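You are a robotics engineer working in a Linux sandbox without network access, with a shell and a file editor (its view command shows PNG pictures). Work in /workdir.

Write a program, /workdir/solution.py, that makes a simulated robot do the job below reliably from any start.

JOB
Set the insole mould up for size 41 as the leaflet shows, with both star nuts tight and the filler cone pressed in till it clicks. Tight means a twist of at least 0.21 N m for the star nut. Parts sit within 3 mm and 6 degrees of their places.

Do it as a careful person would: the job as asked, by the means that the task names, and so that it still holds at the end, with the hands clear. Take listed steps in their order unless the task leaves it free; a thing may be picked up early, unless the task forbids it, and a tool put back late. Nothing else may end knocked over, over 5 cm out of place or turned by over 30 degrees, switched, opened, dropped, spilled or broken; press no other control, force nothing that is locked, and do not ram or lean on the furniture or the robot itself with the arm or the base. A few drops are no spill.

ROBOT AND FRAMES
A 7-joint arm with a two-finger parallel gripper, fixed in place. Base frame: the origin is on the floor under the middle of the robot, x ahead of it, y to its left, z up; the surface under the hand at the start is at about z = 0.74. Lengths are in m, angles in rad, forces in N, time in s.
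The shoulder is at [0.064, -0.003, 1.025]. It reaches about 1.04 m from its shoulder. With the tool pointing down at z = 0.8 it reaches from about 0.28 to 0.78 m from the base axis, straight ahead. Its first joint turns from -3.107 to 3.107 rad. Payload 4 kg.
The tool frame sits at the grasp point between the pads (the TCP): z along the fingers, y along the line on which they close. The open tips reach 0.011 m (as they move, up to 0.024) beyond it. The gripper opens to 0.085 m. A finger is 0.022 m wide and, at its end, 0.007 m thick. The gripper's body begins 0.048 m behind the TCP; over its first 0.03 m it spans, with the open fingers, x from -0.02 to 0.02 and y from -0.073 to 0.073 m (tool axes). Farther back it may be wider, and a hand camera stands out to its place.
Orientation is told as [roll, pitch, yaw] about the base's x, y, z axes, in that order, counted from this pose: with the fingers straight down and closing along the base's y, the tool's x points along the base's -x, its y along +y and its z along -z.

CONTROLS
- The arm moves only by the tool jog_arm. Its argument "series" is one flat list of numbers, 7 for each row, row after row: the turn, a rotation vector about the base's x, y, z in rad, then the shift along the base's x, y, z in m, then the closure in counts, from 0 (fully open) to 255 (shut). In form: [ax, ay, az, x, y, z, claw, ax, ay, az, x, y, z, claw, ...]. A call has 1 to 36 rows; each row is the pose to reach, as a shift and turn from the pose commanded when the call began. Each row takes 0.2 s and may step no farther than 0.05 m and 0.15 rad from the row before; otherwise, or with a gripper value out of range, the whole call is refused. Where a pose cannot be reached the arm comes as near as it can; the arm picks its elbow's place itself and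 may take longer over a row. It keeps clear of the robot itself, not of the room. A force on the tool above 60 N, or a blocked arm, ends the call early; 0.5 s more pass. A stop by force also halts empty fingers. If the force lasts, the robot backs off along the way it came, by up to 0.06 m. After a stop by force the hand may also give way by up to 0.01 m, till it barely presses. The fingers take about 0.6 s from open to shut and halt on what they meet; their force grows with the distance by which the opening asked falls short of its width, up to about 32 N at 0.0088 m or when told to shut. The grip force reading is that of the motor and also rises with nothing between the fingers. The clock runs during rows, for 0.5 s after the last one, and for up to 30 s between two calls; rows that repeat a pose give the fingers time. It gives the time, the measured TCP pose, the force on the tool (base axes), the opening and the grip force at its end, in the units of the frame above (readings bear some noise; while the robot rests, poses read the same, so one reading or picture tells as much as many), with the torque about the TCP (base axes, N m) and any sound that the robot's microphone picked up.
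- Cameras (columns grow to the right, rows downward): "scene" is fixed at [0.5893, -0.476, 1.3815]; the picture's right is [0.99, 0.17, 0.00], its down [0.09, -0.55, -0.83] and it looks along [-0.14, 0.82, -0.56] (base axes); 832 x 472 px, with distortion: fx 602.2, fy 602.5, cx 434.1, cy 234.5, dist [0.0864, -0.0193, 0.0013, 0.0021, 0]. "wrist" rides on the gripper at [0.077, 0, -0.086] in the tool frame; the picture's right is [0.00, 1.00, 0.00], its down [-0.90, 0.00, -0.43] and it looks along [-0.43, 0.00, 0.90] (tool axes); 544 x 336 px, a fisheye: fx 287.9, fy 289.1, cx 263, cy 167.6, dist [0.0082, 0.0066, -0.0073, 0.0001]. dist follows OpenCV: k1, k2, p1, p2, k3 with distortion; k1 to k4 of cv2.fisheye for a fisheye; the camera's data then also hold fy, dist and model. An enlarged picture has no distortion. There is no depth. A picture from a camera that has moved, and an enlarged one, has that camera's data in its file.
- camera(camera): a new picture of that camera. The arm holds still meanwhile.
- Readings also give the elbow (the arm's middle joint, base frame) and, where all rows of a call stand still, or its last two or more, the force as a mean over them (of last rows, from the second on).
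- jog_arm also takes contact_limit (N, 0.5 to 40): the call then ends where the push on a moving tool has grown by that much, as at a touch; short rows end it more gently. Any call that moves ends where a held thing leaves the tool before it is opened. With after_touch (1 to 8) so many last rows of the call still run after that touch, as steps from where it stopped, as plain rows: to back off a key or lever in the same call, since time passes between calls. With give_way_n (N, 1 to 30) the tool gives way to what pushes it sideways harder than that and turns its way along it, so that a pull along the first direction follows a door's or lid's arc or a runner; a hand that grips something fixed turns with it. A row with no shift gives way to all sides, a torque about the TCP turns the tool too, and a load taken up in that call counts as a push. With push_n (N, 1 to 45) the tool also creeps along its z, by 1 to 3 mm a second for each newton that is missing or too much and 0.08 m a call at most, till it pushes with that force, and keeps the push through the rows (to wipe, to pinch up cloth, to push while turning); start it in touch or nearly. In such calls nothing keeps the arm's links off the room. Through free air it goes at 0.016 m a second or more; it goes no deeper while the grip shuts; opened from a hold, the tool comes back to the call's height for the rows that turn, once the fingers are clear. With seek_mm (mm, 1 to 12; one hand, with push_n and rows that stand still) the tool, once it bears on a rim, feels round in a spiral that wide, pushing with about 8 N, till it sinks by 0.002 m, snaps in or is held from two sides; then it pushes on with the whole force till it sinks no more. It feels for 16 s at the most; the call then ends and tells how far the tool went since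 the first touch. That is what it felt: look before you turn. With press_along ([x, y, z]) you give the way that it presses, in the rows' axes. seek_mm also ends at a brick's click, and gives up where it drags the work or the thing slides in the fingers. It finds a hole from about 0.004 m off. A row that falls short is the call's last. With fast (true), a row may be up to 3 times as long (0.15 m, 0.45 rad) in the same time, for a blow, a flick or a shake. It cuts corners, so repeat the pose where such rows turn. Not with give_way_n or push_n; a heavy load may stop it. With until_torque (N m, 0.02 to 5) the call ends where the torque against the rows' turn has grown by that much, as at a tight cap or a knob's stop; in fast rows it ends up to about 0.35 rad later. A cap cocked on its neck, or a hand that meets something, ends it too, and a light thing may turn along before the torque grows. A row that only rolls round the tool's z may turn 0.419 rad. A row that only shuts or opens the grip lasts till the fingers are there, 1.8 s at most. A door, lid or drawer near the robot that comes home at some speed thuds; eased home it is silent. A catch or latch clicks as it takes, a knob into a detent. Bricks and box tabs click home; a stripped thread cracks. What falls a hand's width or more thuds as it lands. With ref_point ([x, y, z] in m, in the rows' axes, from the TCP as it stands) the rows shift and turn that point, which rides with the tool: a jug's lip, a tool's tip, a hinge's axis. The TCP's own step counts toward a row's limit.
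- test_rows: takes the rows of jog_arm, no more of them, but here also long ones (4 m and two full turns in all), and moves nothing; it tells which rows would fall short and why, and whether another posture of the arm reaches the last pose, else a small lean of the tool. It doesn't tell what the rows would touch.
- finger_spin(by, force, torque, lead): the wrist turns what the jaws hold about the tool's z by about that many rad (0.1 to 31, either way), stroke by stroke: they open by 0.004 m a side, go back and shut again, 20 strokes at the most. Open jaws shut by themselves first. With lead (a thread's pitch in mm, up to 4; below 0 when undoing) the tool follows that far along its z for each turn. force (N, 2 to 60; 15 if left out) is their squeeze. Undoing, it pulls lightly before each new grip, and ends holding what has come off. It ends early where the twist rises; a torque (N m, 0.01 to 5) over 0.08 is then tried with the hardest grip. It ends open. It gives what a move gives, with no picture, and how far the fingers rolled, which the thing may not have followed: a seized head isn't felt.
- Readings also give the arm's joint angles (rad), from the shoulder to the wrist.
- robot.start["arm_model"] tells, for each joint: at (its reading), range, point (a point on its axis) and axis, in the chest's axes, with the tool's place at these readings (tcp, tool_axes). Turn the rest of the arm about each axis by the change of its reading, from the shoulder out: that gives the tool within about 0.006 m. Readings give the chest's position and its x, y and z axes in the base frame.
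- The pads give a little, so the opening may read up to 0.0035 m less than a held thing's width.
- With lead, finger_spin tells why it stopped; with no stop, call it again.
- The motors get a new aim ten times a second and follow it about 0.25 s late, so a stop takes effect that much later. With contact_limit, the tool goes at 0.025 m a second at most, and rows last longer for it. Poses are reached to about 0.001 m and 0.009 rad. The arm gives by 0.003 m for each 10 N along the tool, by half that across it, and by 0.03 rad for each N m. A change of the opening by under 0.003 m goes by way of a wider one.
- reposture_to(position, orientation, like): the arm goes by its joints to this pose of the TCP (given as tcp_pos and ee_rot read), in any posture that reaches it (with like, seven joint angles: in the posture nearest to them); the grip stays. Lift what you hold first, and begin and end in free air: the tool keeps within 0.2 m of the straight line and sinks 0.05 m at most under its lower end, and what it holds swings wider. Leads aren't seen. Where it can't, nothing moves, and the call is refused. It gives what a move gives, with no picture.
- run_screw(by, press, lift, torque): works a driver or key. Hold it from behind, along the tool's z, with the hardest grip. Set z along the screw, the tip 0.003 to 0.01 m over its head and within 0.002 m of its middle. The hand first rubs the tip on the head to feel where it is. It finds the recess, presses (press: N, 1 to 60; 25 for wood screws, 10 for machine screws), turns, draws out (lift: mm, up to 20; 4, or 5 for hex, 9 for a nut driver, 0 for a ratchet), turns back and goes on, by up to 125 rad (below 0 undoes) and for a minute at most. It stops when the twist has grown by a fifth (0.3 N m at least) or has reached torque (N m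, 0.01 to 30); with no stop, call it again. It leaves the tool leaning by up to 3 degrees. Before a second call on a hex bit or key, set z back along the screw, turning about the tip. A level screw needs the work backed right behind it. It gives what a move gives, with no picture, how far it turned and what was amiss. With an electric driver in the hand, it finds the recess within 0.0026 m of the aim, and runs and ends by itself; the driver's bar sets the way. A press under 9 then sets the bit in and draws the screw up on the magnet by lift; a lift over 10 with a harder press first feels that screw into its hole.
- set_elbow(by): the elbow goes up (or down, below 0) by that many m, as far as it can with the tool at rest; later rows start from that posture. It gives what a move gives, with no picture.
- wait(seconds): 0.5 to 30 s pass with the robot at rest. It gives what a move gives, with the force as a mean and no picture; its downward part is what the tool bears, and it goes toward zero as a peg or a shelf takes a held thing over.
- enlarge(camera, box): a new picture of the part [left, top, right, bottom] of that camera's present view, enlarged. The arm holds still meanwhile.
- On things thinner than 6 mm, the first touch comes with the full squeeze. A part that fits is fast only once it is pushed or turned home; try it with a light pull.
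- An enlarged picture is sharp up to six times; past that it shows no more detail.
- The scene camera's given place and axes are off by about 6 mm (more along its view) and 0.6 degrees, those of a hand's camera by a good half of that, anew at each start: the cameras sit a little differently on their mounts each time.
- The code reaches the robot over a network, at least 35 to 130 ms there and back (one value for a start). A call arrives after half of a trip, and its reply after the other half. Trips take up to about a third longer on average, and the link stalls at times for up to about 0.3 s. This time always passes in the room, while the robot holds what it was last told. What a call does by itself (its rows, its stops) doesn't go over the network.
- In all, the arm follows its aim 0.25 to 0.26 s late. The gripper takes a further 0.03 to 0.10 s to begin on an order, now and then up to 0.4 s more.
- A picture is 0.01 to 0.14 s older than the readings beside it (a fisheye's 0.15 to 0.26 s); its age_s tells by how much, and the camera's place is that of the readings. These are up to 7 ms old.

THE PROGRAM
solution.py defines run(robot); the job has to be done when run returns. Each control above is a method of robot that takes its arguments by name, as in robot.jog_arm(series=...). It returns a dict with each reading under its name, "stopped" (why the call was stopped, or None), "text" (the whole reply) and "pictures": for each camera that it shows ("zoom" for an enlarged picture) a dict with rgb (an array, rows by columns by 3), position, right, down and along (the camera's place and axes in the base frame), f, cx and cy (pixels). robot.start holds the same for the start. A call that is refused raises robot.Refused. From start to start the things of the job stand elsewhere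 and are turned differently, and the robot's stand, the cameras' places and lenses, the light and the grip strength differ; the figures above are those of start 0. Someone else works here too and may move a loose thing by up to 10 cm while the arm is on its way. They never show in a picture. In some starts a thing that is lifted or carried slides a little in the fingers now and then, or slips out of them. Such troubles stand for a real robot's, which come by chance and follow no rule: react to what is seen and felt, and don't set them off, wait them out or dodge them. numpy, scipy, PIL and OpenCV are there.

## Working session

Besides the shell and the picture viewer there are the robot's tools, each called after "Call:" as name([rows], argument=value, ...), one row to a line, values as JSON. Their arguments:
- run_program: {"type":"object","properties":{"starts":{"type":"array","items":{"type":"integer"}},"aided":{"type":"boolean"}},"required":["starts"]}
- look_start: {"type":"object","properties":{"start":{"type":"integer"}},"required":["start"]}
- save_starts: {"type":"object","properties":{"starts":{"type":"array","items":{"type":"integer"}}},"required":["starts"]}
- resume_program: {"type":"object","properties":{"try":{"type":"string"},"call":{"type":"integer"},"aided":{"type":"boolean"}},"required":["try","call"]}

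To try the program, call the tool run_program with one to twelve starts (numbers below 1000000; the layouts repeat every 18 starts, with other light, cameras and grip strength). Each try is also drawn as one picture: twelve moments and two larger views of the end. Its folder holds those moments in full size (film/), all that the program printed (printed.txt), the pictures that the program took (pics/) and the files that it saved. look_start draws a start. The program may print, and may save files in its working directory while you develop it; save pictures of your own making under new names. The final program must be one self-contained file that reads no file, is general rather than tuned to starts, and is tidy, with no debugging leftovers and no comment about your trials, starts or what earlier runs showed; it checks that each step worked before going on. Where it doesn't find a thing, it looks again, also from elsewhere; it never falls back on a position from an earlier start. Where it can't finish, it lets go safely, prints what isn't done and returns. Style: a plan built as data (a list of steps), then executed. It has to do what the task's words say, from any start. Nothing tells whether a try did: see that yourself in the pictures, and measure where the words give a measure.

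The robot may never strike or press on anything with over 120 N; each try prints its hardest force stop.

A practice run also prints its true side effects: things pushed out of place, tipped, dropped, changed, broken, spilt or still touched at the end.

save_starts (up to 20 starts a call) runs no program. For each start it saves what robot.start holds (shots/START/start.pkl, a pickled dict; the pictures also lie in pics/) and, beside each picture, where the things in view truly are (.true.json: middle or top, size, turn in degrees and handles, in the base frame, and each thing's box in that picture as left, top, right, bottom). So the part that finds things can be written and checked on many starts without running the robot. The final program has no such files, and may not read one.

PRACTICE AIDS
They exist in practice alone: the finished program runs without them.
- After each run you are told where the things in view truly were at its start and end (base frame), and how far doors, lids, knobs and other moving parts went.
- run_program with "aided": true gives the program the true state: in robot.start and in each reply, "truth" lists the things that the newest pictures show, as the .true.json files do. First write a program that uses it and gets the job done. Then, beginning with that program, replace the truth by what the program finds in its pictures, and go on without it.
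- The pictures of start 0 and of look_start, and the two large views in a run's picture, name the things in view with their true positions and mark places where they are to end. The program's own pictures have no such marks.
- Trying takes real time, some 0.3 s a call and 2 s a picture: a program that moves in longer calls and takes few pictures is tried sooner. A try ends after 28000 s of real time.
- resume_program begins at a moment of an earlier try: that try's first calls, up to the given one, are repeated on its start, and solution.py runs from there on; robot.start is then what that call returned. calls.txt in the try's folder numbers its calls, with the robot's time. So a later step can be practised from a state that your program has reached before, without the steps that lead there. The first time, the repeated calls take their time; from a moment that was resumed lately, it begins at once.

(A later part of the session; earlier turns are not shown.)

```bash
cd /workdir; cat src/80_finder.py
```

```text
# ---------------------------------------------------------------- looking for things

SURVEY_AZIMUTHS = (8, 30, 52, 74, 96)
CALIBRATION_LOOKS = ((320, 0.32, 0), (265, 0.15, -45), (210, 0.32, 0), (150, 0.15, 45), (95, 0.32, 0), (40, 0.15, 0))
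COLOURED = (HEEL, ARCH, PLUG, BALL, TOE, CONE, NUT, NUT)
DRAB = (PLATE, NUT, PIN, SPARE_PLUG)
FINE = np.array([3, 2, 1, 1]) * MM
COARSE = np.r_[6 * MM, 4 * MM, FINE]
LOOSELY = np.array([8 * MM, 8 * MM, 8 * MM, 15 * DEG, 15 * DEG, 15 * DEG])
TILTS = [np.eye(3)] + [turn(25 * DEG * level(angle * DEG)) for angle in range(0, 360, 60)]
FAINT_MATCH, GOOD_MATCH, SURE_MATCH, PLAIN_MATCH = 0.3, 0.45, 0.7, 0.8


@dataclass
class Match:
    """A pose of a part, how well its outline suits the views, and its rank when lettering and holes count too."""
    quality: float
    rank: float
    frame: np.ndarray


NO_MATCH = Match(0, 0, np.eye(4))


def match(part, frame, views, play, ground, trust):
    kind, reaches = part.kind, FINE if play is RESTING else COARSE
    frame, support = fit(kind, frame, views, play, reaches, ground=None if kind is PLATE else ground)
    frame = right_way_round(kind, frame, views, part.frame)
    colour, sign = (np.mean([test(kind, frame, view) for view in views]) for test in (colour_match, sign_match))
    sunk = 0 if kind is PLATE else -ground.gap(carry(frame, kind.skin), -3).min()
    quality = trust * support * (0.3 + 0.7 * colour) * (1 - 0.6 * ramp(sunk, 2 * MM, 5 * MM))
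    return Match(quality, quality * (0.7 + 0.3 * sign), frame)


def recognise(part, views, place, half, ground, twins):
    """The best match for a part within half of a place and off its twins. With several views it need not lie level."""
    kind, matches, view = part.kind, [], views[0]
    floors = ground.levels(place, half + kind.radius)
    if kind is PLATE and len(views) > 1:
        floors += [floors[-1] + 15 * MM, floors[-1] + 30 * MM]
    for floor in floors:
        spot = place if kind is PLATE else view.on_level(view.project(place), floor + 10 * MM)
        for frame in search_shape(kind, view, list(stances(kind, spot, floor)), half):
            foot = carry(frame, kind.skin * (1 if kind is PLATE else 0.3))
            borne = abs(ground.under(foot).max() - floor) < 2 * MM
            frame = right_way_round(kind, frame, views, part.frame)
            matches.append(match(part, frame, views, RESTING, ground, 0.7 + 0.3 * borne))
    matches.sort(key=lambda found: -found.rank)
    if len(views) > 1 and (matches[0].quality < PLAIN_MATCH or kind is PLATE):
        for found, tilt in itertools.product(matches[:4], TILTS[:1] if kind is PLATE else TILTS):
            matches.append(match(part, pose(found.frame[:3, 3], tilt @ found.frame[:3, :3]), views, LOOSELY, ground, 0.92))
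    matches = [found for found in matches if all(twin.distance(found.frame[None, :3, 3]) > 2 * MM for twin in twins)]
    return max(matches, key=lambda found: found.rank, default=NO_MATCH)


class Finder:
    """Keeps the knowledge of the bench up to date."""

    def __init__(self, pilot):
        self.pilot, self.arm, self.reach = pilot, pilot.arm, pilot.reach
        self.bench, self.camera = pilot.bench, pilot.camera

    def overview(self):
        """Pictures of the whole bench from high up."""
        views = []
        for azimuth in SURVEY_AZIMUTHS:
            tool = self.reach.join(azimuth * DEG - 0.12, 0.52, 1.03, 270 * DEG, 0.25, -0.1)
            if self.bench.things:
                self.pilot.travel(tool)
            else:
                if not views:
                    self.arm.reposture(tool, self.reach.joints(tool))
                self.arm.follow(self.reach.arc(self.arm.aim, tool, 42 * MM), rest=3)
            views.append(self.camera.whole())
        return views

    def note_fixtures(self, views, *kinds):
        for kind in kinds:
            others = [thing for thing in self.bench.things if thing.kind is not kind]
            self.bench.things = others + list(filter(None, [find_fixture(kind, views, others)]))

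    def survey(self):
        """Find the mould, calibrate the camera on it and take stock of everything else."""
        views = self.overview()
        self.camera.mount.balance(views)
        self.bench.things = []
        self.note_fixtures(views, LEAFLET, MOULD)
        if not self.bench.all(MOULD):
            raise Setback("the mould is not in sight")
        self.calibrate()
        self.note_fixtures(views, LEAFLET, PARTS_BOARD, LID_BOARD)
        self.sort_out(views)
        for part in sorted(self.bench.loose, key=lambda part: self.reach.azimuth(part.position)):
            with contextlib.suppress(Setback):
                self.locate(part, all_round=part.kind is PLATE)

    def calibrate(self):
        """Measure the mould and the camera's true place on the hand together, from all round."""
        mould, views = self.bench.mould, []
        for roll, distance, along in CALIBRATION_LOOKS:
            point = carry(mould.frame, np.array([along, 0, MOULD_TOP]) * MM)
            if self.pilot.go_and_look(point, distance, (roll, roll - 15, roll + 15)):
                views.append(self.camera.close_up(point, distance / 2))
        if len(views) < 3:
            raise Setback("the mould is out of reach")
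        mould.frame, support = fit(MOULD, mould.frame, views, RESTING, np.r_[12 * MM, 8 * MM, COARSE, MM], calibrate=True)
        if support < GOOD_MATCH:
            raise Setback("the mould does not look as it should")

    def spots(self, kind, views):
        """Places where a part of that kind seems to lie, the likeliest first."""
        leaflet, mould = self.bench.all(LEAFLET), self.bench.all(MOULD)
        if kind is PLATE:
            return [frame[:3, 3] + 40 * MM * Z for frame in search_pattern(PLATE, views, leaflet + mould)]
        chart = Chart(views, BENCH_MIDDLE + Z * (BENCH_Z + 16 * MM), 0.56, 2.5 * MM, leaflet + mould * (kind in DRAB))
        return [place for _, place in colour_spots(kind, chart)]

    def board_places(self, kind):
        """Where the parts board keeps things of that kind, whichever way round it lies."""
        return [carry(board.frame, np.array([way * x, way * y, 28]) * MM) for board in self.bench.all(PARTS_BOARD)
                for way in (1, -1) for other, (x, y) in BOARD_PLACES if other is kind]

    def unclaimed(self, places, kind, part=None):
        """The places that lie off all other parts that could be taken for one of that kind."""
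        others = [thing for thing in self.bench.things if thing is not part
                  and (thing.kind is kind or (kind in DRAB and thing.kind in DRAB))]
        claims = [(thing.position, 50 * MM if thing.kind is PLATE else 28 * MM) for thing in others]
        return [place for place in places if all(length((place - centre)[:2]) > radius for centre, radius in claims)]

    def sort_out(self, views):
        """Note roughly where each part is."""
        bench = self.bench
        bench.chart = Chart(views, BENCH_MIDDLE + BENCH_Z * Z, 0.56, 4 * MM)
        for kind in (PLATE, *COLOURED, PIN, PIN, SPARE_PLUG):
            places = self.unclaimed(self.spots(kind, views) if kind.colour else self.board_places(kind), kind)
            if places:
                bench.things.append(Thing(kind, pose(places[0])))
            for board in bench.all(PARTS_BOARD) * (kind is PLUG and bool(places)):
                if carry(inverse(board.frame), places[0])[1] > 0:
                    board.frame = board.frame @ flat_pose(0, 0, 0, np.pi)

    def look_at(self, kind, place, half, **where_from):
        """A close look at a place in a list, which is empty if the camera cannot get there."""
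        if not self.pilot.go_and_look(place, 0.3 if kind is PLATE else 0.21, **where_from):
            return []
        return [self.camera.close_up(place, half + 1.2 * kind.radius)]

    def examine(self, part, place, half, all_round):
        """The best match for the part round a place, looked at from more sides if asked or in doubt."""
        kind, ground = part.kind, self.bench.ground(part)
        twins = [thing for thing in self.bench.all(kind) if thing is not part]
        views = self.look_at(kind, place, half)
        found = recognise(part, views, place, half, ground, twins) if views else NO_MATCH
        doubtful = found.quality < SURE_MATCH or (kind.sign and found.frame[2, 2] < 0.9)
        if found.quality > FAINT_MATCH and (all_round or doubtful):
            place, roll = found.frame[:3, 3], self.reach.split(self.arm.aim)[3] / DEG
            for swing in sorted((120, 240), key=lambda swing: abs((roll + swing) % 360 - roll)):
                views += self.look_at(kind, place, 15 * MM, rolls=(roll + swing + np.array([0, -25, 25])) % 360)
            found = recognise(part, views, place, 15 * MM, ground, twins)
        return found

    def leads(self, part):
        """Places to look for a part and how widely, from where it was last known to be to anywhere on the bench."""
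        kind, last, near, far = part.kind, part.position, 28 * MM, 70 * MM
        yield last, near
        if self.pilot.go_and_look(last, 0.33):
            nearby = [place for place in self.spots(kind, [self.camera.whole()]) if length(place - last) < 0.25]
            yield from ((place, near) for place in self.unclaimed(nearby, kind, part)[:3])
        yield last, far
        places = self.spots(kind, self.overview())[:8] + self.board_places(kind)
        yield from ((place, near) for place in self.unclaimed(places, kind, part))
        yield from ((last + 1.6 * far * level(angle * DEG), far) for angle in range(0, 360, 60))

    def locate(self, part, all_round=True):
        """Follow the leads until the part is found. A pin has no telling colour, so it must match well or best."""
        self.arm.open_to(FULL_OPENING)
        best = NO_MATCH
        for place, half in self.leads(part):
            best = max(best, self.examine(part, place, half, all_round), key=lambda found: found.quality)
            if best.quality > (SURE_MATCH if part.kind is PIN else GOOD_MATCH):
                break
        if best.quality < GOOD_MATCH:
            raise Setback(f"the {part.kind.name} is not in sight")
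        part.frame, part.seen = best.frame, True

    def close_up(self, part):
        return self.camera.close_up(part.position, 1.2 * part.kind.radius + 8 * MM)

    def confirm(self, part):
        """Look at the part once more from here; tells whether it still lies as it was found."""
        ground = None if part.kind is PLATE else self.bench.ground()
        frame, support = fit(part.kind, part.frame, [self.close_up(part)], RESTING, np.r_[4 * MM, FINE], ground=ground)
        if support < (0.35 if part.kind is PLATE else 0.55):
            return False
        part.frame = frame
        return True

    def fit_base(self, base, views, play, reaches):
        """Fit the mould, or the plate on it, to what shows of it between the parts."""
        parts = [thing for thing in (*self.bench.seated, self.pilot.held) if thing and thing.kind is not PLATE]
        return fit(base.kind, base.frame, views, play, reaches, hiding=parts)

    def mould_is_in_place(self):
        """Whether the mould is where it was, as seen from here."""
        mould = self.bench.mould
        frame, support = self.fit_base(mould, [self.camera.whole()], RESTING, FINE)
        motion = frame @ inverse(mould.frame)
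        return support > 0.5 and length(carry(motion, self.arm.position) - self.arm.position) < 1.5 * MM

    def refind_mould(self):
        """Measure the mould anew, wherever it has got to."""
        mould = self.bench.mould
        for _ in range(2):
            views = [self.camera.close_up(mould.position, 0.16) for roll in (270, 90)
                     if self.pilot.go_and_look(mould.position, 0.3, (roll, roll - 40, roll + 40))]
            frame, support = self.fit_base(mould, views, RESTING, np.r_[10 * MM, COARSE]) if views else (None, 0)
            if support > 0.6:
                if np.linalg.norm(carry(frame, MOULD.skin) - mould.skin, axis=1).max() > 1.2 * MM:
                    self.bench.move_mould(frame)
                return
            found = find_fixture(MOULD, self.overview(), self.bench.all(LEAFLET))
            if found:
                turned = found.frame[:3, 0] @ mould.frame[:3, 0] < 0
                self.bench.move_mould(found.frame @ flat_pose(0, 0, 0, np.pi * turned))
        raise Setback("the mould is not in sight")

    def sits(self, part, view):
        """Whether the view shows the part where it is thought to be in the mould; if so, its pose is refined."""
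        kind = part.kind
        floor = BENCH_Z + {PIN: MOULD_TOP, CONE: PLATE_TOP}.get(kind, CAVITY_FLOOR) * MM
        hiding = [thing for thing in self.bench.seated if thing is not part and thing.kind is not PLATE
                  and length(thing.position - view.eye) < length(part.position - view.eye)]
        frame, support = fit(kind, part.frame, [view], RESTING, FINE, floor=floor, hiding=hiding)
        if (support < (0.4 if kind is PLATE else 0.7) or length(frame[:3, 3] - part.position) > 1.6 * MM
                or (kind.period >= 180 and length(rotvec(frame @ inverse(part.frame))) > 4 * DEG)
                or (kind is PLUG and sign_match(kind, frame, view) < 0.45)):
            return False
        part.frame = frame
        return True
```

```bash
cd /workdir; cat src/85_worker.py src/90_plan.py; cat dev/wrap.py dev/build.sh
```

```text
# ---------------------------------------------------------------- handling the parts

TIGHT = 0.3  # N m, with a margin over the 0.21 that is asked for
THREAD_PITCH = 1.25  # mm
HOVER = 9 * MM
HOME = 2.5 * MM  # a part that comes this near to the depth of its seat is in
EASY_GRIP = 1.5  # a dearer grip than this is a reason to put the part down and take it anew
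FIRM = np.array([3 * MM, 0.3 * MM, 0, 0, 0, 1 * DEG])  # play in the fingers, in the tool's axes
SLIDING = np.array([4 * MM, 0.3 * MM, 4 * MM, 0.5 * DEG, 8 * DEG, 1 * DEG])
SLIGHT = np.array([1.5 * MM, 1.5 * MM, 0, 0, 0, 0])


@dataclass
class Seat:
    """A part's place in the mould, in mm."""
    kind: Kind
    spot: tuple
    height: float  # of the part's middle when it is home
    depth: float  # how far it goes in from where it first meets the rim
    base: Kind = MOULD  # what it goes into

    @property
    def home(self):
        return pose(np.array([*self.spot, self.height]) * MM)


class Worker:
    """The steps of the job."""

    def __init__(self, robot):
        self.robot, self.arm, self.reach = robot, Arm(robot), Reach(robot.start)
        self.bench, self.camera = Bench(self.reach.shoulder), HandCamera(robot, self.arm)
        self.pilot = Pilot(self.arm, self.reach, self.bench, self.camera)
        self.finder = Finder(self.pilot)
        self.origin = None

    def survey(self):
        self.finder.survey()

    def seated_part(self, seat):
        return next((part for part in self.bench.seated if part.kind is seat.kind
                     and length((part.seat - seat.home)[:2, 3]) < 10 * MM), None)

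    def loose_part(self, seat):
        """A part for the seat that is not yet in place, found afresh if need be."""
        if not any(part.kind is seat.kind for part in self.bench.loose):
            self.bench.things.append(Thing(seat.kind, pose(BENCH_MIDDLE + BENCH_Z * Z)))
        place = carry(self.bench.mould.frame, seat.home[:3, 3])
        part = min((part for part in self.bench.loose if part.kind is seat.kind), key=lambda part: length(part.position - place))
        if not part.seen:
            self.finder.locate(part)
        return part

    def is_home(self, part, seat):
        """Whether a part that was just looked at from all round is in its seat."""
        if length(carry(self.bench.mould.frame, seat.home[:3, 3]) - part.position) > 8 * MM:
            return False
        self.finder.refind_mould()
        miss = inverse(self.bench.mould.frame @ seat.home) @ part.frame
        lean = angle_between(miss[:3, 2] * (np.sign(miss[2, 2]) if part.kind.two_sided else 1), Z)
        swing = min(length(rotvec(miss @ turned)) for turned in part.kind.symmetries) * (part.kind.period >= 180)
        return length(miss[:2, 3]) < 2.5 * MM and abs(miss[2, 3]) < 1.8 * MM and max(lean, swing) < 5 * DEG

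    def choose_move(self, part, seat, may_stage):
        """A move into the mould if there is a good one, or else one to a better place; also tells which."""
        relief, kind = self.bench.relief(part), part.kind
        homes = [(0, self.bench.mould.frame @ seat.home @ turned) for turned in kind.symmetries]
        spot, rise = self.bench.free_spot(part), seat.depth * MM + HOVER
        inward = -level(self.reach.azimuth(spot))
        for room in (ROOMY, CRAMPED):
            circumstances = room, relief, self.reach, self.arm.aim
            direct = plan_move(part, grips(part), homes, rise, *circumstances)
            if direct and (direct.cost < EASY_GRIP or not kind.steady or not may_stage):
                return direct, True
            staged = plan_move(part, grips(part), stagings(part, spot, inward), HOVER, *circumstances)
            if staged and direct:
                later = Thing(kind, staged.goal)
                onward = plan_move(later, grips(later), homes, rise, *circumstances)
                staged = staged if onward and max(staged.cost, onward.cost) < direct.cost - 0.4 else None
            if staged or direct:
                return staged or direct, staged is None
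        rough = plan_move(part, rough_grips(part), shunts(part, spot), HOVER, *circumstances)
        if rough:
            return rough, False
        part.seen = False
        raise Setback(f"there is no way to grip the {kind.name}")

    def pick(self, part, move):
        """Take the part; tells whether all went as planned, so that it is now in the fingers."""
        arm, pilot, planned = self.arm, self.pilot, part.frame
        arm.open_to(move.opening)
        part.seen, part.misses = False, (*part.misses, (planned @ inverse(move.grip))[:3, :3])
        pilot.travel(self.reach.drawn_in(backed(planned @ inverse(move.grip))))
        if not self.finder.confirm(part):
            return False
        if length(part.position - planned[:3, 3]) > 3 * MM or length(rotvec(part.frame @ inverse(planned))) > 6 * DEG:
            part.seen, part.misses = True, part.misses[:-1]
            return False
        tool = part.frame @ inverse(move.grip)
        pilot.feel_to(backed(tool, 15 * MM), rest=0)
        pilot.feel_to(tool)
        arm.settle(tool)
        move.grip = shifted(move.grip, (carry(inverse(arm.tool), part.position) - move.grip[:3, 3]) * (1, 0, 1))
        arm.grip(SHUT)
        if abs(arm.width - move.width + MM) > 3.5 * MM:
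            self.let_go()
            return False
        pilot.held, pilot.move, self.origin, part.misses = part, move, part.frame, ()
        pilot.expect(arm.shift(15 * MM * Z, 5 * MM), f"the {part.kind.name} does not come away")
        return True

    def measure_grip(self, view):
        """See how the part sits in the fingers. It is taken to have slid only if the picture says so plainly."""
        part, move, tool = self.pilot.held, self.pilot.move, self.arm.tool
        frame, support = fit(part.kind, part.frame, [view], FIRM, np.r_[4 * MM, FINE], tool[:3, :3])
        if support < 0.7 or length(frame[:3, 3] - part.position) > 1.5 * MM:
            pads = tool @ pose((tip_reach(move.width) - 5 * MM) * Z)
            starts = [pads @ pose(slide * MM * Z, turn(pitch * DEG * Y)) @ inverse(pads) @ part.frame
                      for slide in (0, 5, 10) for pitch in (0, -12, 12, -25, 25)]
            slid, better = max((fit(part.kind, start, [view], SLIDING, COARSE, tool[:3, :3]) for start in starts),
                               key=lambda result: result[1] - 10 * length(result[0][:3, 3] - frame[:3, 3]))
            if better > support + (0.2 if length(frame[:3, 3] - part.position) < 1.5 * MM else 0):
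                frame, support = slid, better
        if support > 0.35:
            part.frame, move.grip = frame, inverse(tool) @ frame

    def over(self, goal, depth):
        """The tool's pose with the part just over where it will first touch on its way down to the goal."""
        return shifted(goal, (depth + HOVER) * Z) @ inverse(self.pilot.move.grip)

    def hover(self, goal, depth, base=None):
        """Line the part up over the goal; gives the goal as the base shows it from close by."""
        part, move = self.pilot.held, self.pilot.move
        self.pilot.travel(self.over(goal, depth))
        view = self.finder.close_up(part)
        self.measure_grip(view)
        if base:
            frame, _ = self.finder.fit_base(base, [view], SLIGHT, np.array([2, 1.5, 1, 1]) * MM)
            spot = carry(frame @ inverse(self.bench.mould.frame), goal[:3, 3])
            goal = pose((*spot[:2], goal[2, 3]), goal[:3, :3])
            tool = goal @ inverse(move.grip)
            if self.reach.slack(tool) < -0.05 or not self.bench.relief(part).clears(tool, move.width, -1.5 * MM):
                raise Setback(f"the {part.kind.name} has slid too far in the fingers")
        foot = carry(move.grip @ inverse(goal), goal[:3, 3] - part.kind.height(goal) * Z)
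        self.arm.settle(self.over(goal, depth), foot)
        self.pilot.check_hold()
        return goal

    def lower(self, goal, force):
        """Go down gently until the part bears; gives how far it is then above the goal."""
        part = self.pilot.held
        self.arm.shift(min(goal[2, 3] - 3 * MM - part.position[2], -MM) * Z, 1.2 * MM, contact_limit=force)
        self.pilot.check_hold()
        return part.position[2] - goal[2, 3]

    def press(self, goal, depth):
        """Lower the part in stages, harder only once it is past the rim; gives how far it is then above the goal."""
        height = np.inf
        for force in (3, 3, 5, 8, 10):
            before, height = height, self.lower(goal, force)
            if height < 0.7 * MM or (before - height < 0.3 * MM and not 1.5 * MM < height < depth - 1.2 * MM):
                break
        return height

    def feel_for_way_in(self):
        self.arm.rows([[0] * 6 + [SHUT]] * 3, push_n=8, seek_mm=4, press_along=[0, 0, -1])
        self.arm.aim = self.arm.tool
        self.pilot.check_hold()

    def insert(self, seat):
        """Put the held part into its seat. If it catches on the rim, aim anew and then feel for the way in."""
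        part, move, depth = self.pilot.held, self.pilot.move, seat.depth * MM
        home = inverse(self.bench.mould.frame) @ move.goal
        for attempt in range(3):
            self.pilot.travel(self.over(self.bench.mould.frame @ home, depth), descend=False)
            if not self.finder.mould_is_in_place():
                self.finder.refind_mould()
            goal = self.hover(self.bench.mould.frame @ home, depth, self.bench.all(seat.base)[0])
            height = self.press(goal, depth)
            if height > HOME and attempt:
                self.feel_for_way_in()
                height = self.press(goal, depth)
            if height < HOME:
                return pose((*part.position[:2], goal[2, 3]), goal[:3, :3])
            if 0.7 * MM < height - depth < 6 * MM:
                move.grip = inverse(self.arm.tool) @ shifted(part.frame, (depth - height) * Z)
        raise Setback(f"the {part.kind.name} does not go in")

    def let_go(self):
        """Open a little and draw the fingers back."""
        self.pilot.held = None
        self.arm.open_to(min(self.arm.width + GAP_TO_LEAVE + MM, FULL_OPENING))
        self.arm.follow(line(self.arm.aim, backed(self.arm.aim, 15 * MM), 5 * MM)
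                        + [self.reach.drawn_in(backed(self.arm.aim))], rest=2)

    def put_down(self, goal):
        depth = BOARD_HOLE_DEPTH * MM * (self.pilot.held.kind is PIN and abs(goal[2, 2]) > 0.9)
        self.hover(goal, depth)
        if not depth:
            self.lower(shifted(goal, -5 * MM * Z), 2)
        elif self.press(goal, depth) > HOME:
            self.feel_for_way_in()
        self.let_go()

    def place(self, seat):
        """Bring a part to its seat, by way of the bench if it lies badly, and see that it sits there."""
        for attempt in range(8):
            part = self.loose_part(seat)
            if self.is_home(part, seat):
                break
            move, direct = self.choose_move(part, seat, attempt < 3)
            if not self.pick(part, move):
                continue
            if not direct:
                self.put_down(move.goal)
                continue
            part.frame = self.insert(seat)
            self.let_go()
            if self.finder.sits(part, self.finder.close_up(part)):
                break
        else:
            raise Setback(f"the {seat.kind.name} does not come to sit in its place")
        part.seat = inverse(self.bench.mould.frame) @ part.frame

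    def check(self, *seats):
        """Look the mould over, and put back whatever has left its seat."""
        for seat in sorted(seats, key=lambda seat: seat.spot):
            part = self.seated_part(seat)
            if part and not any(self.finder.sits(part, view) for view in self.finder.look_at(part.kind, part.position, 8 * MM)):
                part.seat, part.seen = None, False
            if self.seated_part(seat) is None:
                self.place(seat)

    def straddle(self, point, opening, swing=0.0):
        """Bring the finger tips down round a point, with the hand upright and free to swing either way."""
        relief, reach = self.bench.relief(), self.reach
        place = reach.azimuth(point), reach.radius(point), point[2] + tip_reach(opening)
        rolls = [roll for roll in np.arange(60, 301, 15) * DEG
                 if all(relief.clears(reach.join(*place[:2], place[2] + 20 * MM, roll + way * swing, 0, 0), opening, 0) for way in (-1, 0, 1))]
        if not rolls:
            raise Setback("there is no room for the hand")
        tool = reach.join(*place, min(rolls, key=lambda roll: abs(roll - reach.split(self.arm.aim)[3])), 0, 0)
        self.arm.open_to(opening)
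        self.pilot.travel(tool)
        self.arm.settle(tool)

    def tighten(self, seat):
        """Spin a nut down its stud until it is tight on the plate."""
        arm, nut = self.arm, self.seated_part(seat)
        self.straddle(nut.position - 2 * MM * Z, 44 * MM, 60 * DEG)
        start = arm.position[2]
        arm.grip(SHUT)
        if not 25 * MM < arm.width < 34 * MM:
            raise Setback("the fingers did not close well on the star nut")
        arm.shift(-1.5 * MM * Z, 0.5 * MM, contact_limit=2)
        for _ in range(6):
            stopped = arm.note(self.robot.finger_spin(by=25, lead=THREAD_PITCH, torque=TIGHT))["stopped"]
            if stopped:
                break
        arm.aim, arm.claw = arm.tool, counts(arm.width)
        height = max(nut.position[2] + arm.position[2] - start, BENCH_Z + (PLATE_TOP + 9.5) * MM)
        self.let_go()
        nut.frame = pose((*nut.position[:2], BENCH_Z + (PLATE_TOP + 9.5) * MM))
        view = self.finder.close_up(nut)
        turned = search_shape(NUT, view, [nut.frame @ flat_pose(0, 0, 0, yaw * DEG) for yaw in range(0, 60, 6)], MM)[0]
        nut.frame = pose(nut.position, turned[:3, :3])
        is_down = self.finder.sits(nut, view)
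        nut.frame[2, 3] = nut.frame[2, 3] if is_down else height
        nut.seat = inverse(self.bench.mould.frame) @ nut.frame
        if not is_down or "torque asked" not in (stopped or ""):
            raise Setback("the star nut is not tight on the plate")

    def click(self, seat):
        """Press on the cone's rim with the finger tips, unless it has been heard to snap in and has stayed so."""
        for force in (6, 10, 15):
            if self.arm.latch == "snap":
                return
            self.straddle(self.seated_part(seat).position + 30 * MM * Z, 30 * MM)
            self.arm.shift(-12 * MM * Z, 1.2 * MM, contact_limit=force)
            self.arm.shift(20 * MM * Z, 5 * MM, rest=2)
        if self.arm.latch != "snap":
            raise Setback("the filler cone does not click")

    def free_hand(self):
        """After a setback: put back what is held, or else set it down where it is, and draw the fingers back."""
        if self.pilot.held:
            try:
                self.put_down(self.origin)
            except (Setback, self.robot.Refused):
                if self.pilot.held:
                    self.arm.shift(-0.3 * Z, 3 * MM, contact_limit=3)
        if self.arm.claw == SHUT:
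            self.let_go()

    def withdraw(self):
        self.arm.straight(self.reach.drawn_in(shifted(self.arm.aim, max(0.93 - self.arm.position[2], 0.01) * Z)))


# ---------------------------------------------------------------- the plan

ATTEMPTS = 6
CORES = [Seat(kind, spot, POCKET_FLOOR + 7, CAVITY_FLOOR - POCKET_FLOOR)
         for kind, spot in ((ARCH, ARCH_AT), (HEEL, HEEL_AT), (PLUG, PLUG_AT), (TOE, TOE_AT), (BALL, BALL_AT))]
PINS = [Seat(PIN, spot, 36.5, 15) for spot in PIN_HOLES]
NUTS = [Seat(NUT, spot, PLATE_TOP + 16.8, 7.7) for spot in STUDS]
LID = Seat(PLATE, (0, 0), MOULD_TOP + 20, 30)
FILLER = Seat(CONE, FILLER_HOLE, PLATE_TOP + 15.5, 9, base=PLATE)

PLAN = [
    ("find the mould and its parts", Worker.survey),
    ("put in the arch core", Worker.place, CORES[0]),
    ("put in the heel core", Worker.place, CORES[1]),
    ("put in the size 41 plug", Worker.place, CORES[2]),
    ("put in the toe core", Worker.place, CORES[3]),
    ("put in the ball core", Worker.place, CORES[4]),
    ("put in the first guide pin", Worker.place, PINS[0]),
    ("put in the second guide pin", Worker.place, PINS[1]),
    ("check the cores and pins", Worker.check, *CORES, *PINS),
    ("lay the clear plate on", Worker.place, LID),
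    ("set the first star nut on its stud", Worker.place, NUTS[0]),
    ("tighten the first star nut", Worker.tighten, NUTS[0]),
    ("set the second star nut on its stud", Worker.place, NUTS[1]),
    ("tighten the second star nut", Worker.tighten, NUTS[1]),
    ("set the filler cone in the plate", Worker.place, FILLER),
    ("press the filler cone till it clicks", Worker.click, FILLER),
]


def carry_out(worker, action, arguments):
    """Do one step, with new attempts after setbacks; tells whether it got done."""
    for _ in range(ATTEMPTS):
        try:
            action(worker, *arguments)
            return True
        except (Setback, worker.robot.Refused) as setback:
            print(f"setback: {setback}")
            worker.free_hand()
    return False


def run(robot):
    worker = Worker(robot)
    for number, (_, action, *arguments) in enumerate(PLAN):
        if not carry_out(worker, action, arguments):
            print("not done:", "; ".join(step[0] for step in PLAN[number:]))
            break
    else:
        print("done: the mould is set up for size 41")
    worker.withdraw()


# ================= dev wrapper
import pickle,time,traceback,copy
np.set_printoptions(precision=1,suppress=True,linewidth=200)
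class Dev:
    calls=[]; out=None; depth=0; clock=0; truth={}; shots=0; draw=True; inject=False; drops={}; rng=None
def log(*a):
    if Dev.out is None: Dev.out=open('trace.txt','w')
    print('%4.0f #%d'%(Dev.clock,len(Dev.calls)),' '*Dev.depth+' '.join(str(x) for x in a),file=Dev.out,flush=True)
def brief(x):
    if isinstance(x,Kind): return x.name
    if isinstance(x,Thing): return x.kind.name+brief(x.frame)
    if isinstance(x,Seat): return x.kind.name
    if isinstance(x,Move): return f'Move(c{x.cost:.2f} w{x.width*1e3:.0f} lean>{angle_between((x.goal@inverse(x.grip))[:3,2],-Z)/DEG:.0f} goal{brief(x.goal)})'
    if isinstance(x,np.ndarray) and x.shape==(4,4): return '(%.1f %.1f %.1f y%.1f t%.1f)'%(*x[:3,3]*1e3,heading(x[:,0])/DEG,angle_between(x[:3,2],Z)/DEG)
    if isinstance(x,np.ndarray): return str(x*1e3)
    if isinstance(x,(float,np.floating)): return '%.4f'%x
    if isinstance(x,(tuple,list)): return '['+' '.join(brief(y) for y in x[:4])+']'
    if isinstance(x,Match): return 'q%.2f'%x.quality
    if x is None or isinstance(x,(bool,np.bool_,int,str)): return str(x)
    return '.'
def traced(cls,name):
    f=getattr(cls,name)
    def g(self,*a,**k):
        log(name,*[brief(x) for x in a]); Dev.depth+=1
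        try: r=f(self,*a,**k)
        finally: Dev.depth-=1
        if r is not None: log(' ->',name,brief(r))
        return r
    setattr(cls,name,g)
for c,ns in ((Worker,'place check tighten click is_home choose_move pick hover press lower feel_for_way_in insert let_go put_down free_hand straddle nudge'),(Finder,'survey examine locate confirm mould_is_in_place refind_mould sits')):
    for n in ns.split():
        if hasattr(c,n): traced(c,n)
_fit=fit; _rec=recognise
def overlay(kind,frame,v,floor,tag):
    if not Dev.draw: return
    im=v.rgb.copy(); P,A,R=kind.edges(frame,v.eye)
    for p,r,q in zip(v.project(P),R,P):
        if q[2]>floor: cv2.circle(im,(int(round(p[0])),int(round(p[1]))),1,[(0,255,255),(255,255,0),(255,0,255),(255,0,255)][r],-1)
    cv2.putText(im,f'{len(Dev.calls)} {tag}',(4,22),0,.7,(255,255,255),2); Dev.shots+=1
    cv2.imwrite('o%03d_%d.jpg'%(len(Dev.calls),Dev.shots),im[...,::-1])
def near_truth(kind,frame):
    w={'size plug 41':'gold','size plug 43':'grey','clear plate':'plate','mould':'insole','leaflet':'leaflet'}.get(kind.name,kind.name)
    c=[t for t in Dev.truth.values() if w in t['name']]
    if not c: return ''
    t=min(c,key=lambda t:length(frame[:3,3]-t['centre'])); return 'err%s y%.0f t%s'%((frame[:3,3]-t['centre'])*1e3,t['yaw'],t['tilt'])
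def fit(kind,frame,views,play,reaches,axes=np.eye(3),**k):
    G,s=_fit(kind,frame,views,play,reaches,axes,**k)
    import sys; who=sys._getframe(1).f_code.co_name
    if who=='fit_base': who=sys._getframe(2).f_code.co_name
    if who not in('match','find_fixture','<genexpr>'):
        log('fit',who,kind.name,'s%.2f'%s,'d',(G[:3,3]-frame[:3,3])@axes*1e3,rotvec(G@inverse(frame))@axes/DEG,near_truth(kind,G))
        if k.get('calibrate'): m=views[0].mount.offsets; log('mount',m[:3]*1e3,m[3:]/DEG,brief(G))
        if kind not in FIXTURES or kind is MOULD: overlay(kind,G,views[-1],k.get('floor',0),f'{who} {s:.2f}')
    return G,s
def pack(v):
    return dict(jpg=cv2.imencode('.jpg',v.rgb[...,::-1],[1,96,cv2.IMWRITE_JPEG_SAMPLING_FACTOR,cv2.IMWRITE_JPEG_SAMPLING_FACTOR_444])[1],stated=v.stated,tool=v.tool,opening=v.opening,focal=v.focal,centre=v.centre,model=v.model,dist=v.dist,size=v.size)
def recognise(part,views,place,half,*a):
    kind=part.kind; M=_rec(part,views,place,half,*a); log('recognise',kind.name,len(views),'q%.2f'%M.quality,brief(M.frame),near_truth(kind,M.frame)); overlay(kind,M.frame,views[-1],0,f'rec {M.quality:.2f}')
    if Dev.draw: pickle.dump(dict(kind=kind.name,former=part.frame,views=[pack(v) for v in views],mount=(views[0].mount.offsets,views[0].mount.grey),place=place,half=half,truth=list(Dev.truth.values()),shoulder=Dev.worker.reach.shoulder,start={k:Dev.worker.robot.start[k] for k in('arm_model','chest position')},
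        things=[(t.kind.name,t.frame,t.seen,t.seat) for t in Dev.worker.bench.things if t is not part],found=(M.quality,M.frame)),open('case%04d.pkl'%len(Dev.calls),'wb'))
    return M
_wi=Worker.__init__
def wi(s,r): Dev.worker=s; _wi(s,r)
Worker.__init__=wi
_ff=find_fixture
def find_fixture(kind,*a):
    t=_ff(kind,*a); log('fixture',kind.name,t and brief(t.frame),t and near_truth(kind,t.frame)); return t
_mg=Worker.measure_grip
def measure_grip(s,view):
    g=s.pilot.move.grip; _mg(s,view); h=s.pilot.move.grip; log('GRIP',(h-g)[:3,3]*1e3,rotvec(h@inverse(g))/DEG,near_truth(s.pilot.held.kind,s.pilot.held.frame))
Worker.measure_grip=measure_grip
class Rec:
    def __init__(s,robot): s.r=robot; s.start=robot.start; s.Refused=robot.Refused
    def __getattr__(s,name):
        def call(**k):
            if name=='jog_arm' and Dev.inject and len(k['series'])>7*7:
                Dev.inject=False; n=len(k['series'])//7; c=int(Dev.rng.integers(4,n+1)); ser=list(k['series'][:7*c]); ser[-1]=ser[-8]=60.0
                call(series=ser); r=call(series=[0.0]*6+[255.0]); r['stopped']='injected drop'; log('INJECTED DROP',c,n); return r
            r=getattr(s.r,name)(**k); Dev.calls.append((name,k,r)); Dev.clock=r.get('clock',Dev.clock)
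            if r.get('truth'): Dev.truth={(t['name'],i):t for i,t in enumerate(r['truth'])}
            extra=[l for l in r['text'].split('\n') if re.search('heard|reach|felt|went|rolled',l)]
            if r.get('stopped') or extra or 'push_n' in k: log('*',name,{a:b for a,b in k.items() if a!='series'},str(r.get('stopped'))[:90],'|'.join(extra)[:200],np.array(r['tcp_pos'])*1e3,'F',r['contact_force'],'w%.1f'%(r['width']*1e3))
            return r
        return call
_settle=Arm.settle
def settle(s,target,point=(0,0,0)):
    n=len(Dev.calls); _settle(s,target,point); log('settle',len(Dev.calls)-n,(carry(s.tool,point)-carry(target,point))*1e3,rotvec(s.tool@inverse(target))*1e3,'w%.1f'%(s.width*1e3))
Arm.settle=settle
_travel=Pilot.travel
def travel(s,target,descend=True):
    if s.held and Dev.drops.get(s.held.kind.name,0)>Dev.rng.random() and not getattr(Dev,'staging',0) and length(target[:2,3]-s.arm.position[:2])>.08:
        Dev.inject=True; Dev.drops[s.held.kind.name]-=1
    try: _travel(s,target,descend)
    finally: Dev.inject=False
Pilot.travel=travel
_print=print
def print(*a,**k):
    _print(*a,**k)
    if 'file' not in k: log('PRINT',*a)
_run=run
PLAN=[(a,getattr(Worker,b.__name__),*c) for a,b,*c in PLAN]
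def run(robot):
    Dev.rng=np.random.default_rng(int(np.asarray(robot.start['pictures']['wrist']['rgb']).sum()))
    try: _run(Rec(robot))
    except Exception: _print(traceback.format_exc()[-900:],file=Dev.out,flush=True); _print(traceback.format_exc()[-500:])
    finally:
        _print('t=%.0f calls=%d'%(Dev.clock,len(Dev.calls)))
_co=carry_out
def carry_out(w,action,args):
    ok=_co(w,action,args)
    if not ok and Dev.drops: log('PRINT step FAILED'); _print('step failed',action.__name__,brief(args[0]) if args else ''); Dev.failed=getattr(Dev,'failed',0)+1; return Dev.failed<3
    return ok

cd /workdir; cat src/*.py > solution.py; [ "$1" = clean ] || cat dev/wrap.py >> solution.py; [ -z "$2" ] || echo "$2" >> solution.py; python3 -c "import solution" && rm -rf __pycache__
```

```bash
cd /workdir; tail -20 runs/022_start80/trace.txt | cut -c1-220; cat dev/cs.py dev/c4.py dev/c3.py dev/ed.py; ls runs | tail -30; nproc; df -h /workdir | tail -1
```

```text
2395 #1353    -> mould_is_in_place True
2395 #1353   hover (493.6 300.9 795.8 y36.1 t0.0) 0.0077 mould(516.8 353.0 740.0 y-23.9 t0.0)
2398 #1356    fit measure_grip star nut s0.73 d [-0.1  0.   0. ] [ 0.  -0.  -0.1] err[-0.3 -1.1  0.2] y36 t0
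2398 #1356    GRIP [-0.1  0.   0. ] [ 0.  -0.  -0.1] err[-0.3 -1.1  0.2] y36 t0
^^^^^^^^^^^^^^^^^^^^^^^^^^^^^^^^^^^^^^^^^^^^^
  File "solution.py", line 1558, in fit_base
    return fit(base.kind, base.frame, views, play, reaches, hiding=parts)
  File "solution.py", line 1996, in fit
    G,s=_fit(kind,frame,views,play,reaches,axes,**k)
        ~~~~^^^^^^^^^^^^^^^^^^^^^^^^^^^^^^^^^^^^^^^^
  File "solution.py", line 863, in fit
    offset, plain, usable = edge_search(view, area, points, across, roles, span)
                            ~~~~~~~~~~~^^^^^^^^^^^^^^^^^^^^^^^^^^^^^^^^^^^^^^^^^
  File "solution.py", line 831, in edge_search
    profile = view.sample(view.tones(max(0.8 * np.median(stride), 0.6 * softness)), line_pixels)
  File "solution.py", line 715, in sample
    values = cv2.remap(image, grid, None, cv2.INTER_LINEAR)
cv2.error: OpenCV(4.12.0) /io/opencv/modules/imgproc/src/imgwarp.cpp:1703: error: (-215:Assertion failed) !_map1.empty() in function 'remap'


exec(open('/workdir/dev/t1.py').read().split("if __name__")[0])
KINDS={k.name:k for k in (*FIXTURES,HEEL,ARCH,PLUG,SPARE_PLUG,BALL,TOE,PIN,PLATE,NUT,CONE)}
WORD={'size plug 41':'gold','size plug 43':'grey','clear plate':'plate'}
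def unpack(d,m):
    v=View.__new__(View); v.__dict__.update({k:x for k,x in d.items() if k!='jpg'}); v.rgb=np.ascontiguousarray(cv2.imdecode(d['jpg'],1)[...,::-1]); v.mount=m; return v
class Case:
    def __init__(s,f):
        s.f=f; d=s.d=pickle.load(open(f,'rb')); m=Mount(); m.offsets,m.grey=d['mount']; s.m=m; s.kind=KINDS[d['kind']]
        s.b=Bench(d['shoulder']); s.b.things=[Thing(KINDS[n],fr,seen,seat) for n,fr,seen,seat in d['things']]
        s.part=Thing(s.kind,d['former']); s.place,s.half=d['place'],d['half']; s.q,s.frame=d['found']; s.n=len(d['views'])
        s.truths=[t for t in d['truth'] if WORD.get(s.kind.name,s.kind.name) in t['name']]
        s.twins=s.b.all(s.kind); s.name=f.split('runs/')[1].replace('_start','/').replace('/case','/').replace('.pkl','')
        s.truths=[t for t in s.truths if all(length(w.position-t['centre'])>.008 for w in s.twins)]
    @cached_property
    def views(s): return [unpack(v,s.m) for v in s.d['views']]
    def err(s,frame): return min([length(frame[:3,3]-t['centre']) for t in s.truths],default=1)
    def inside(s): return [t for t in s.truths if np.abs(np.array(t['centre'])-s.place)[:2].max()<s.half]
    def run(s): return recognise(s.part,s.views,s.place,s.half,s.b.ground(),s.twins)
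def cases(pat='022*',word=''):
    for f in sorted(glob.glob(f'/workdir/runs/{pat}/case*.pkl')):
        c=Case(f)
        if word in c.kind.name: yield c
exec(open('/workdir/dev/cs.py').read())
class Fake(Worker):
    def __init__(s): pass
def chart_for(n):
    k=[k for k in LOGS if k%18==n%18]
    L=load(k[0] if k else 18); m=Mount(); V=[View(p,m,T) for T,p in L['survey']]; m.balance(V); return Chart(V,BENCH_MIDDLE+BENCH_Z*Z,.56,4*MM)
def get(a):
    run,call=a.split(':'); fs=sorted(glob.glob(f'/workdir/runs/{run}/case*.pkl')); f=[f for f in fs if int(f[-8:-4])>=int(call)][0]
    c=Case(f); w=Fake(); w.reach=Reach(c.d['start']); w.bench=c.b; c.b.chart=chart_for(int(run.split('start')[1])); w.arm=type('A',(),{'aim':w.reach.join(.8,.5,.9,np.pi,0,0)})
    p=Thing(c.kind,c.frame,True); c.b.things.append(p)
    seats=[st[2] for st in PLAN if st[1] is Worker.place and st[2].kind is c.kind]; seat=([s for s in seats if not w.seated_part(s)]+seats)[0]
    return c,w,p,seat
def fr(x): return '(%.0f %.0f %.0f y%.0f t%.0f)'%(*x[:3,3]*1e3,heading(x[:,0])/DEG,angle_between(x[:3,2],Z)/DEG)
if __name__=='__main__':
  ims=[]
  for a in sys.argv[1:]:
    c,w,p,seat=get(a); o=a+' '+p.kind.name+fr(p.frame); t0=time.time()
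    R=w.bench.relief(); i=R.cells(p.position); H=R.heights[i[1]-100:i[1]+100,i[0]-100:i[0]+100]; im=cv2.applyColorMap(np.uint8(np.clip((H-.74)*4000,0,255)),cv2.COLORMAP_TURBO)[::-1,:,::-1]; ims.append(label(np.ascontiguousarray(im),a))
    for k in range(5):
        try: mv,d=w.choose_move(p,seat,k<3)
        except Setback as e: o+=' NONE'; break
        A=p.frame@inverse(mv.grip); g=mv.goal@inverse(mv.grip)
        o+=f" {'' if d else 'S'}{mv.cost:.1f}/w{mv.width*1e3:.0f}/{angle_between(A[:3,2],-Z)/DEG:.0f}>{angle_between(g[:3,2],-Z)/DEG:.0f}{fr(mv.goal)}"
        p.frame=mv.goal
        if d: break
        if angle_between(p.frame[:3,2]*np.sign(p.frame[2,2]),Z)<.8: Q=turn_onto(p.frame[:3,2]*np.sign(p.frame[2,2]),Z)@p.frame[:3,:3]; p.frame=pose((*p.position[:2],.74+p.kind.height(Q)),Q)
    print(o,'%.0fs'%(time.time()-t0),flush=True)
  save('a.png',grid(ims,4))
exec(open('/workdir/dev/cs.py').read())
ims=[]
for a in sys.argv[1:]:
    run,call=a.split(':'); fs=sorted(glob.glob(f'/workdir/runs/{run}/case*.pkl')); f=[f for f in fs if int(f[-8:-4])>=int(call)][0]
    c=Case(f)
    for v in c.views[:3:2]: ims.append(label(draw(v,c.kind,c.frame),f'{c.name} q{c.q:.2f} e{c.err(c.frame)*1e3:.0f}'))
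save('a.png',grid(ims,4))
def sub(f,a,b,n=1):
    import glob
    f=glob.glob(f'/workdir/src/{f}*')[0]
    s=open(f).read(); assert s.count(a)==n,(f,a,s.count(a)); open(f,'w').write(s.replace(a,b))
020_start61
020_start62
020_start64
020_start65
020_start67
020_start68
020_start69
020_start71
021_start72
021_start73
021_start74
021_start75
021_start77
021_start78
021_start80
021_start82
021_start84
021_start86
021_start87
021_start88
022_start72
022_start73
022_start74
022_start75
022_start77
022_start78
022_start80
022_start84
022_start87
022_start88
2
/dev/vda        252G  3.8G   78G   5% /
```

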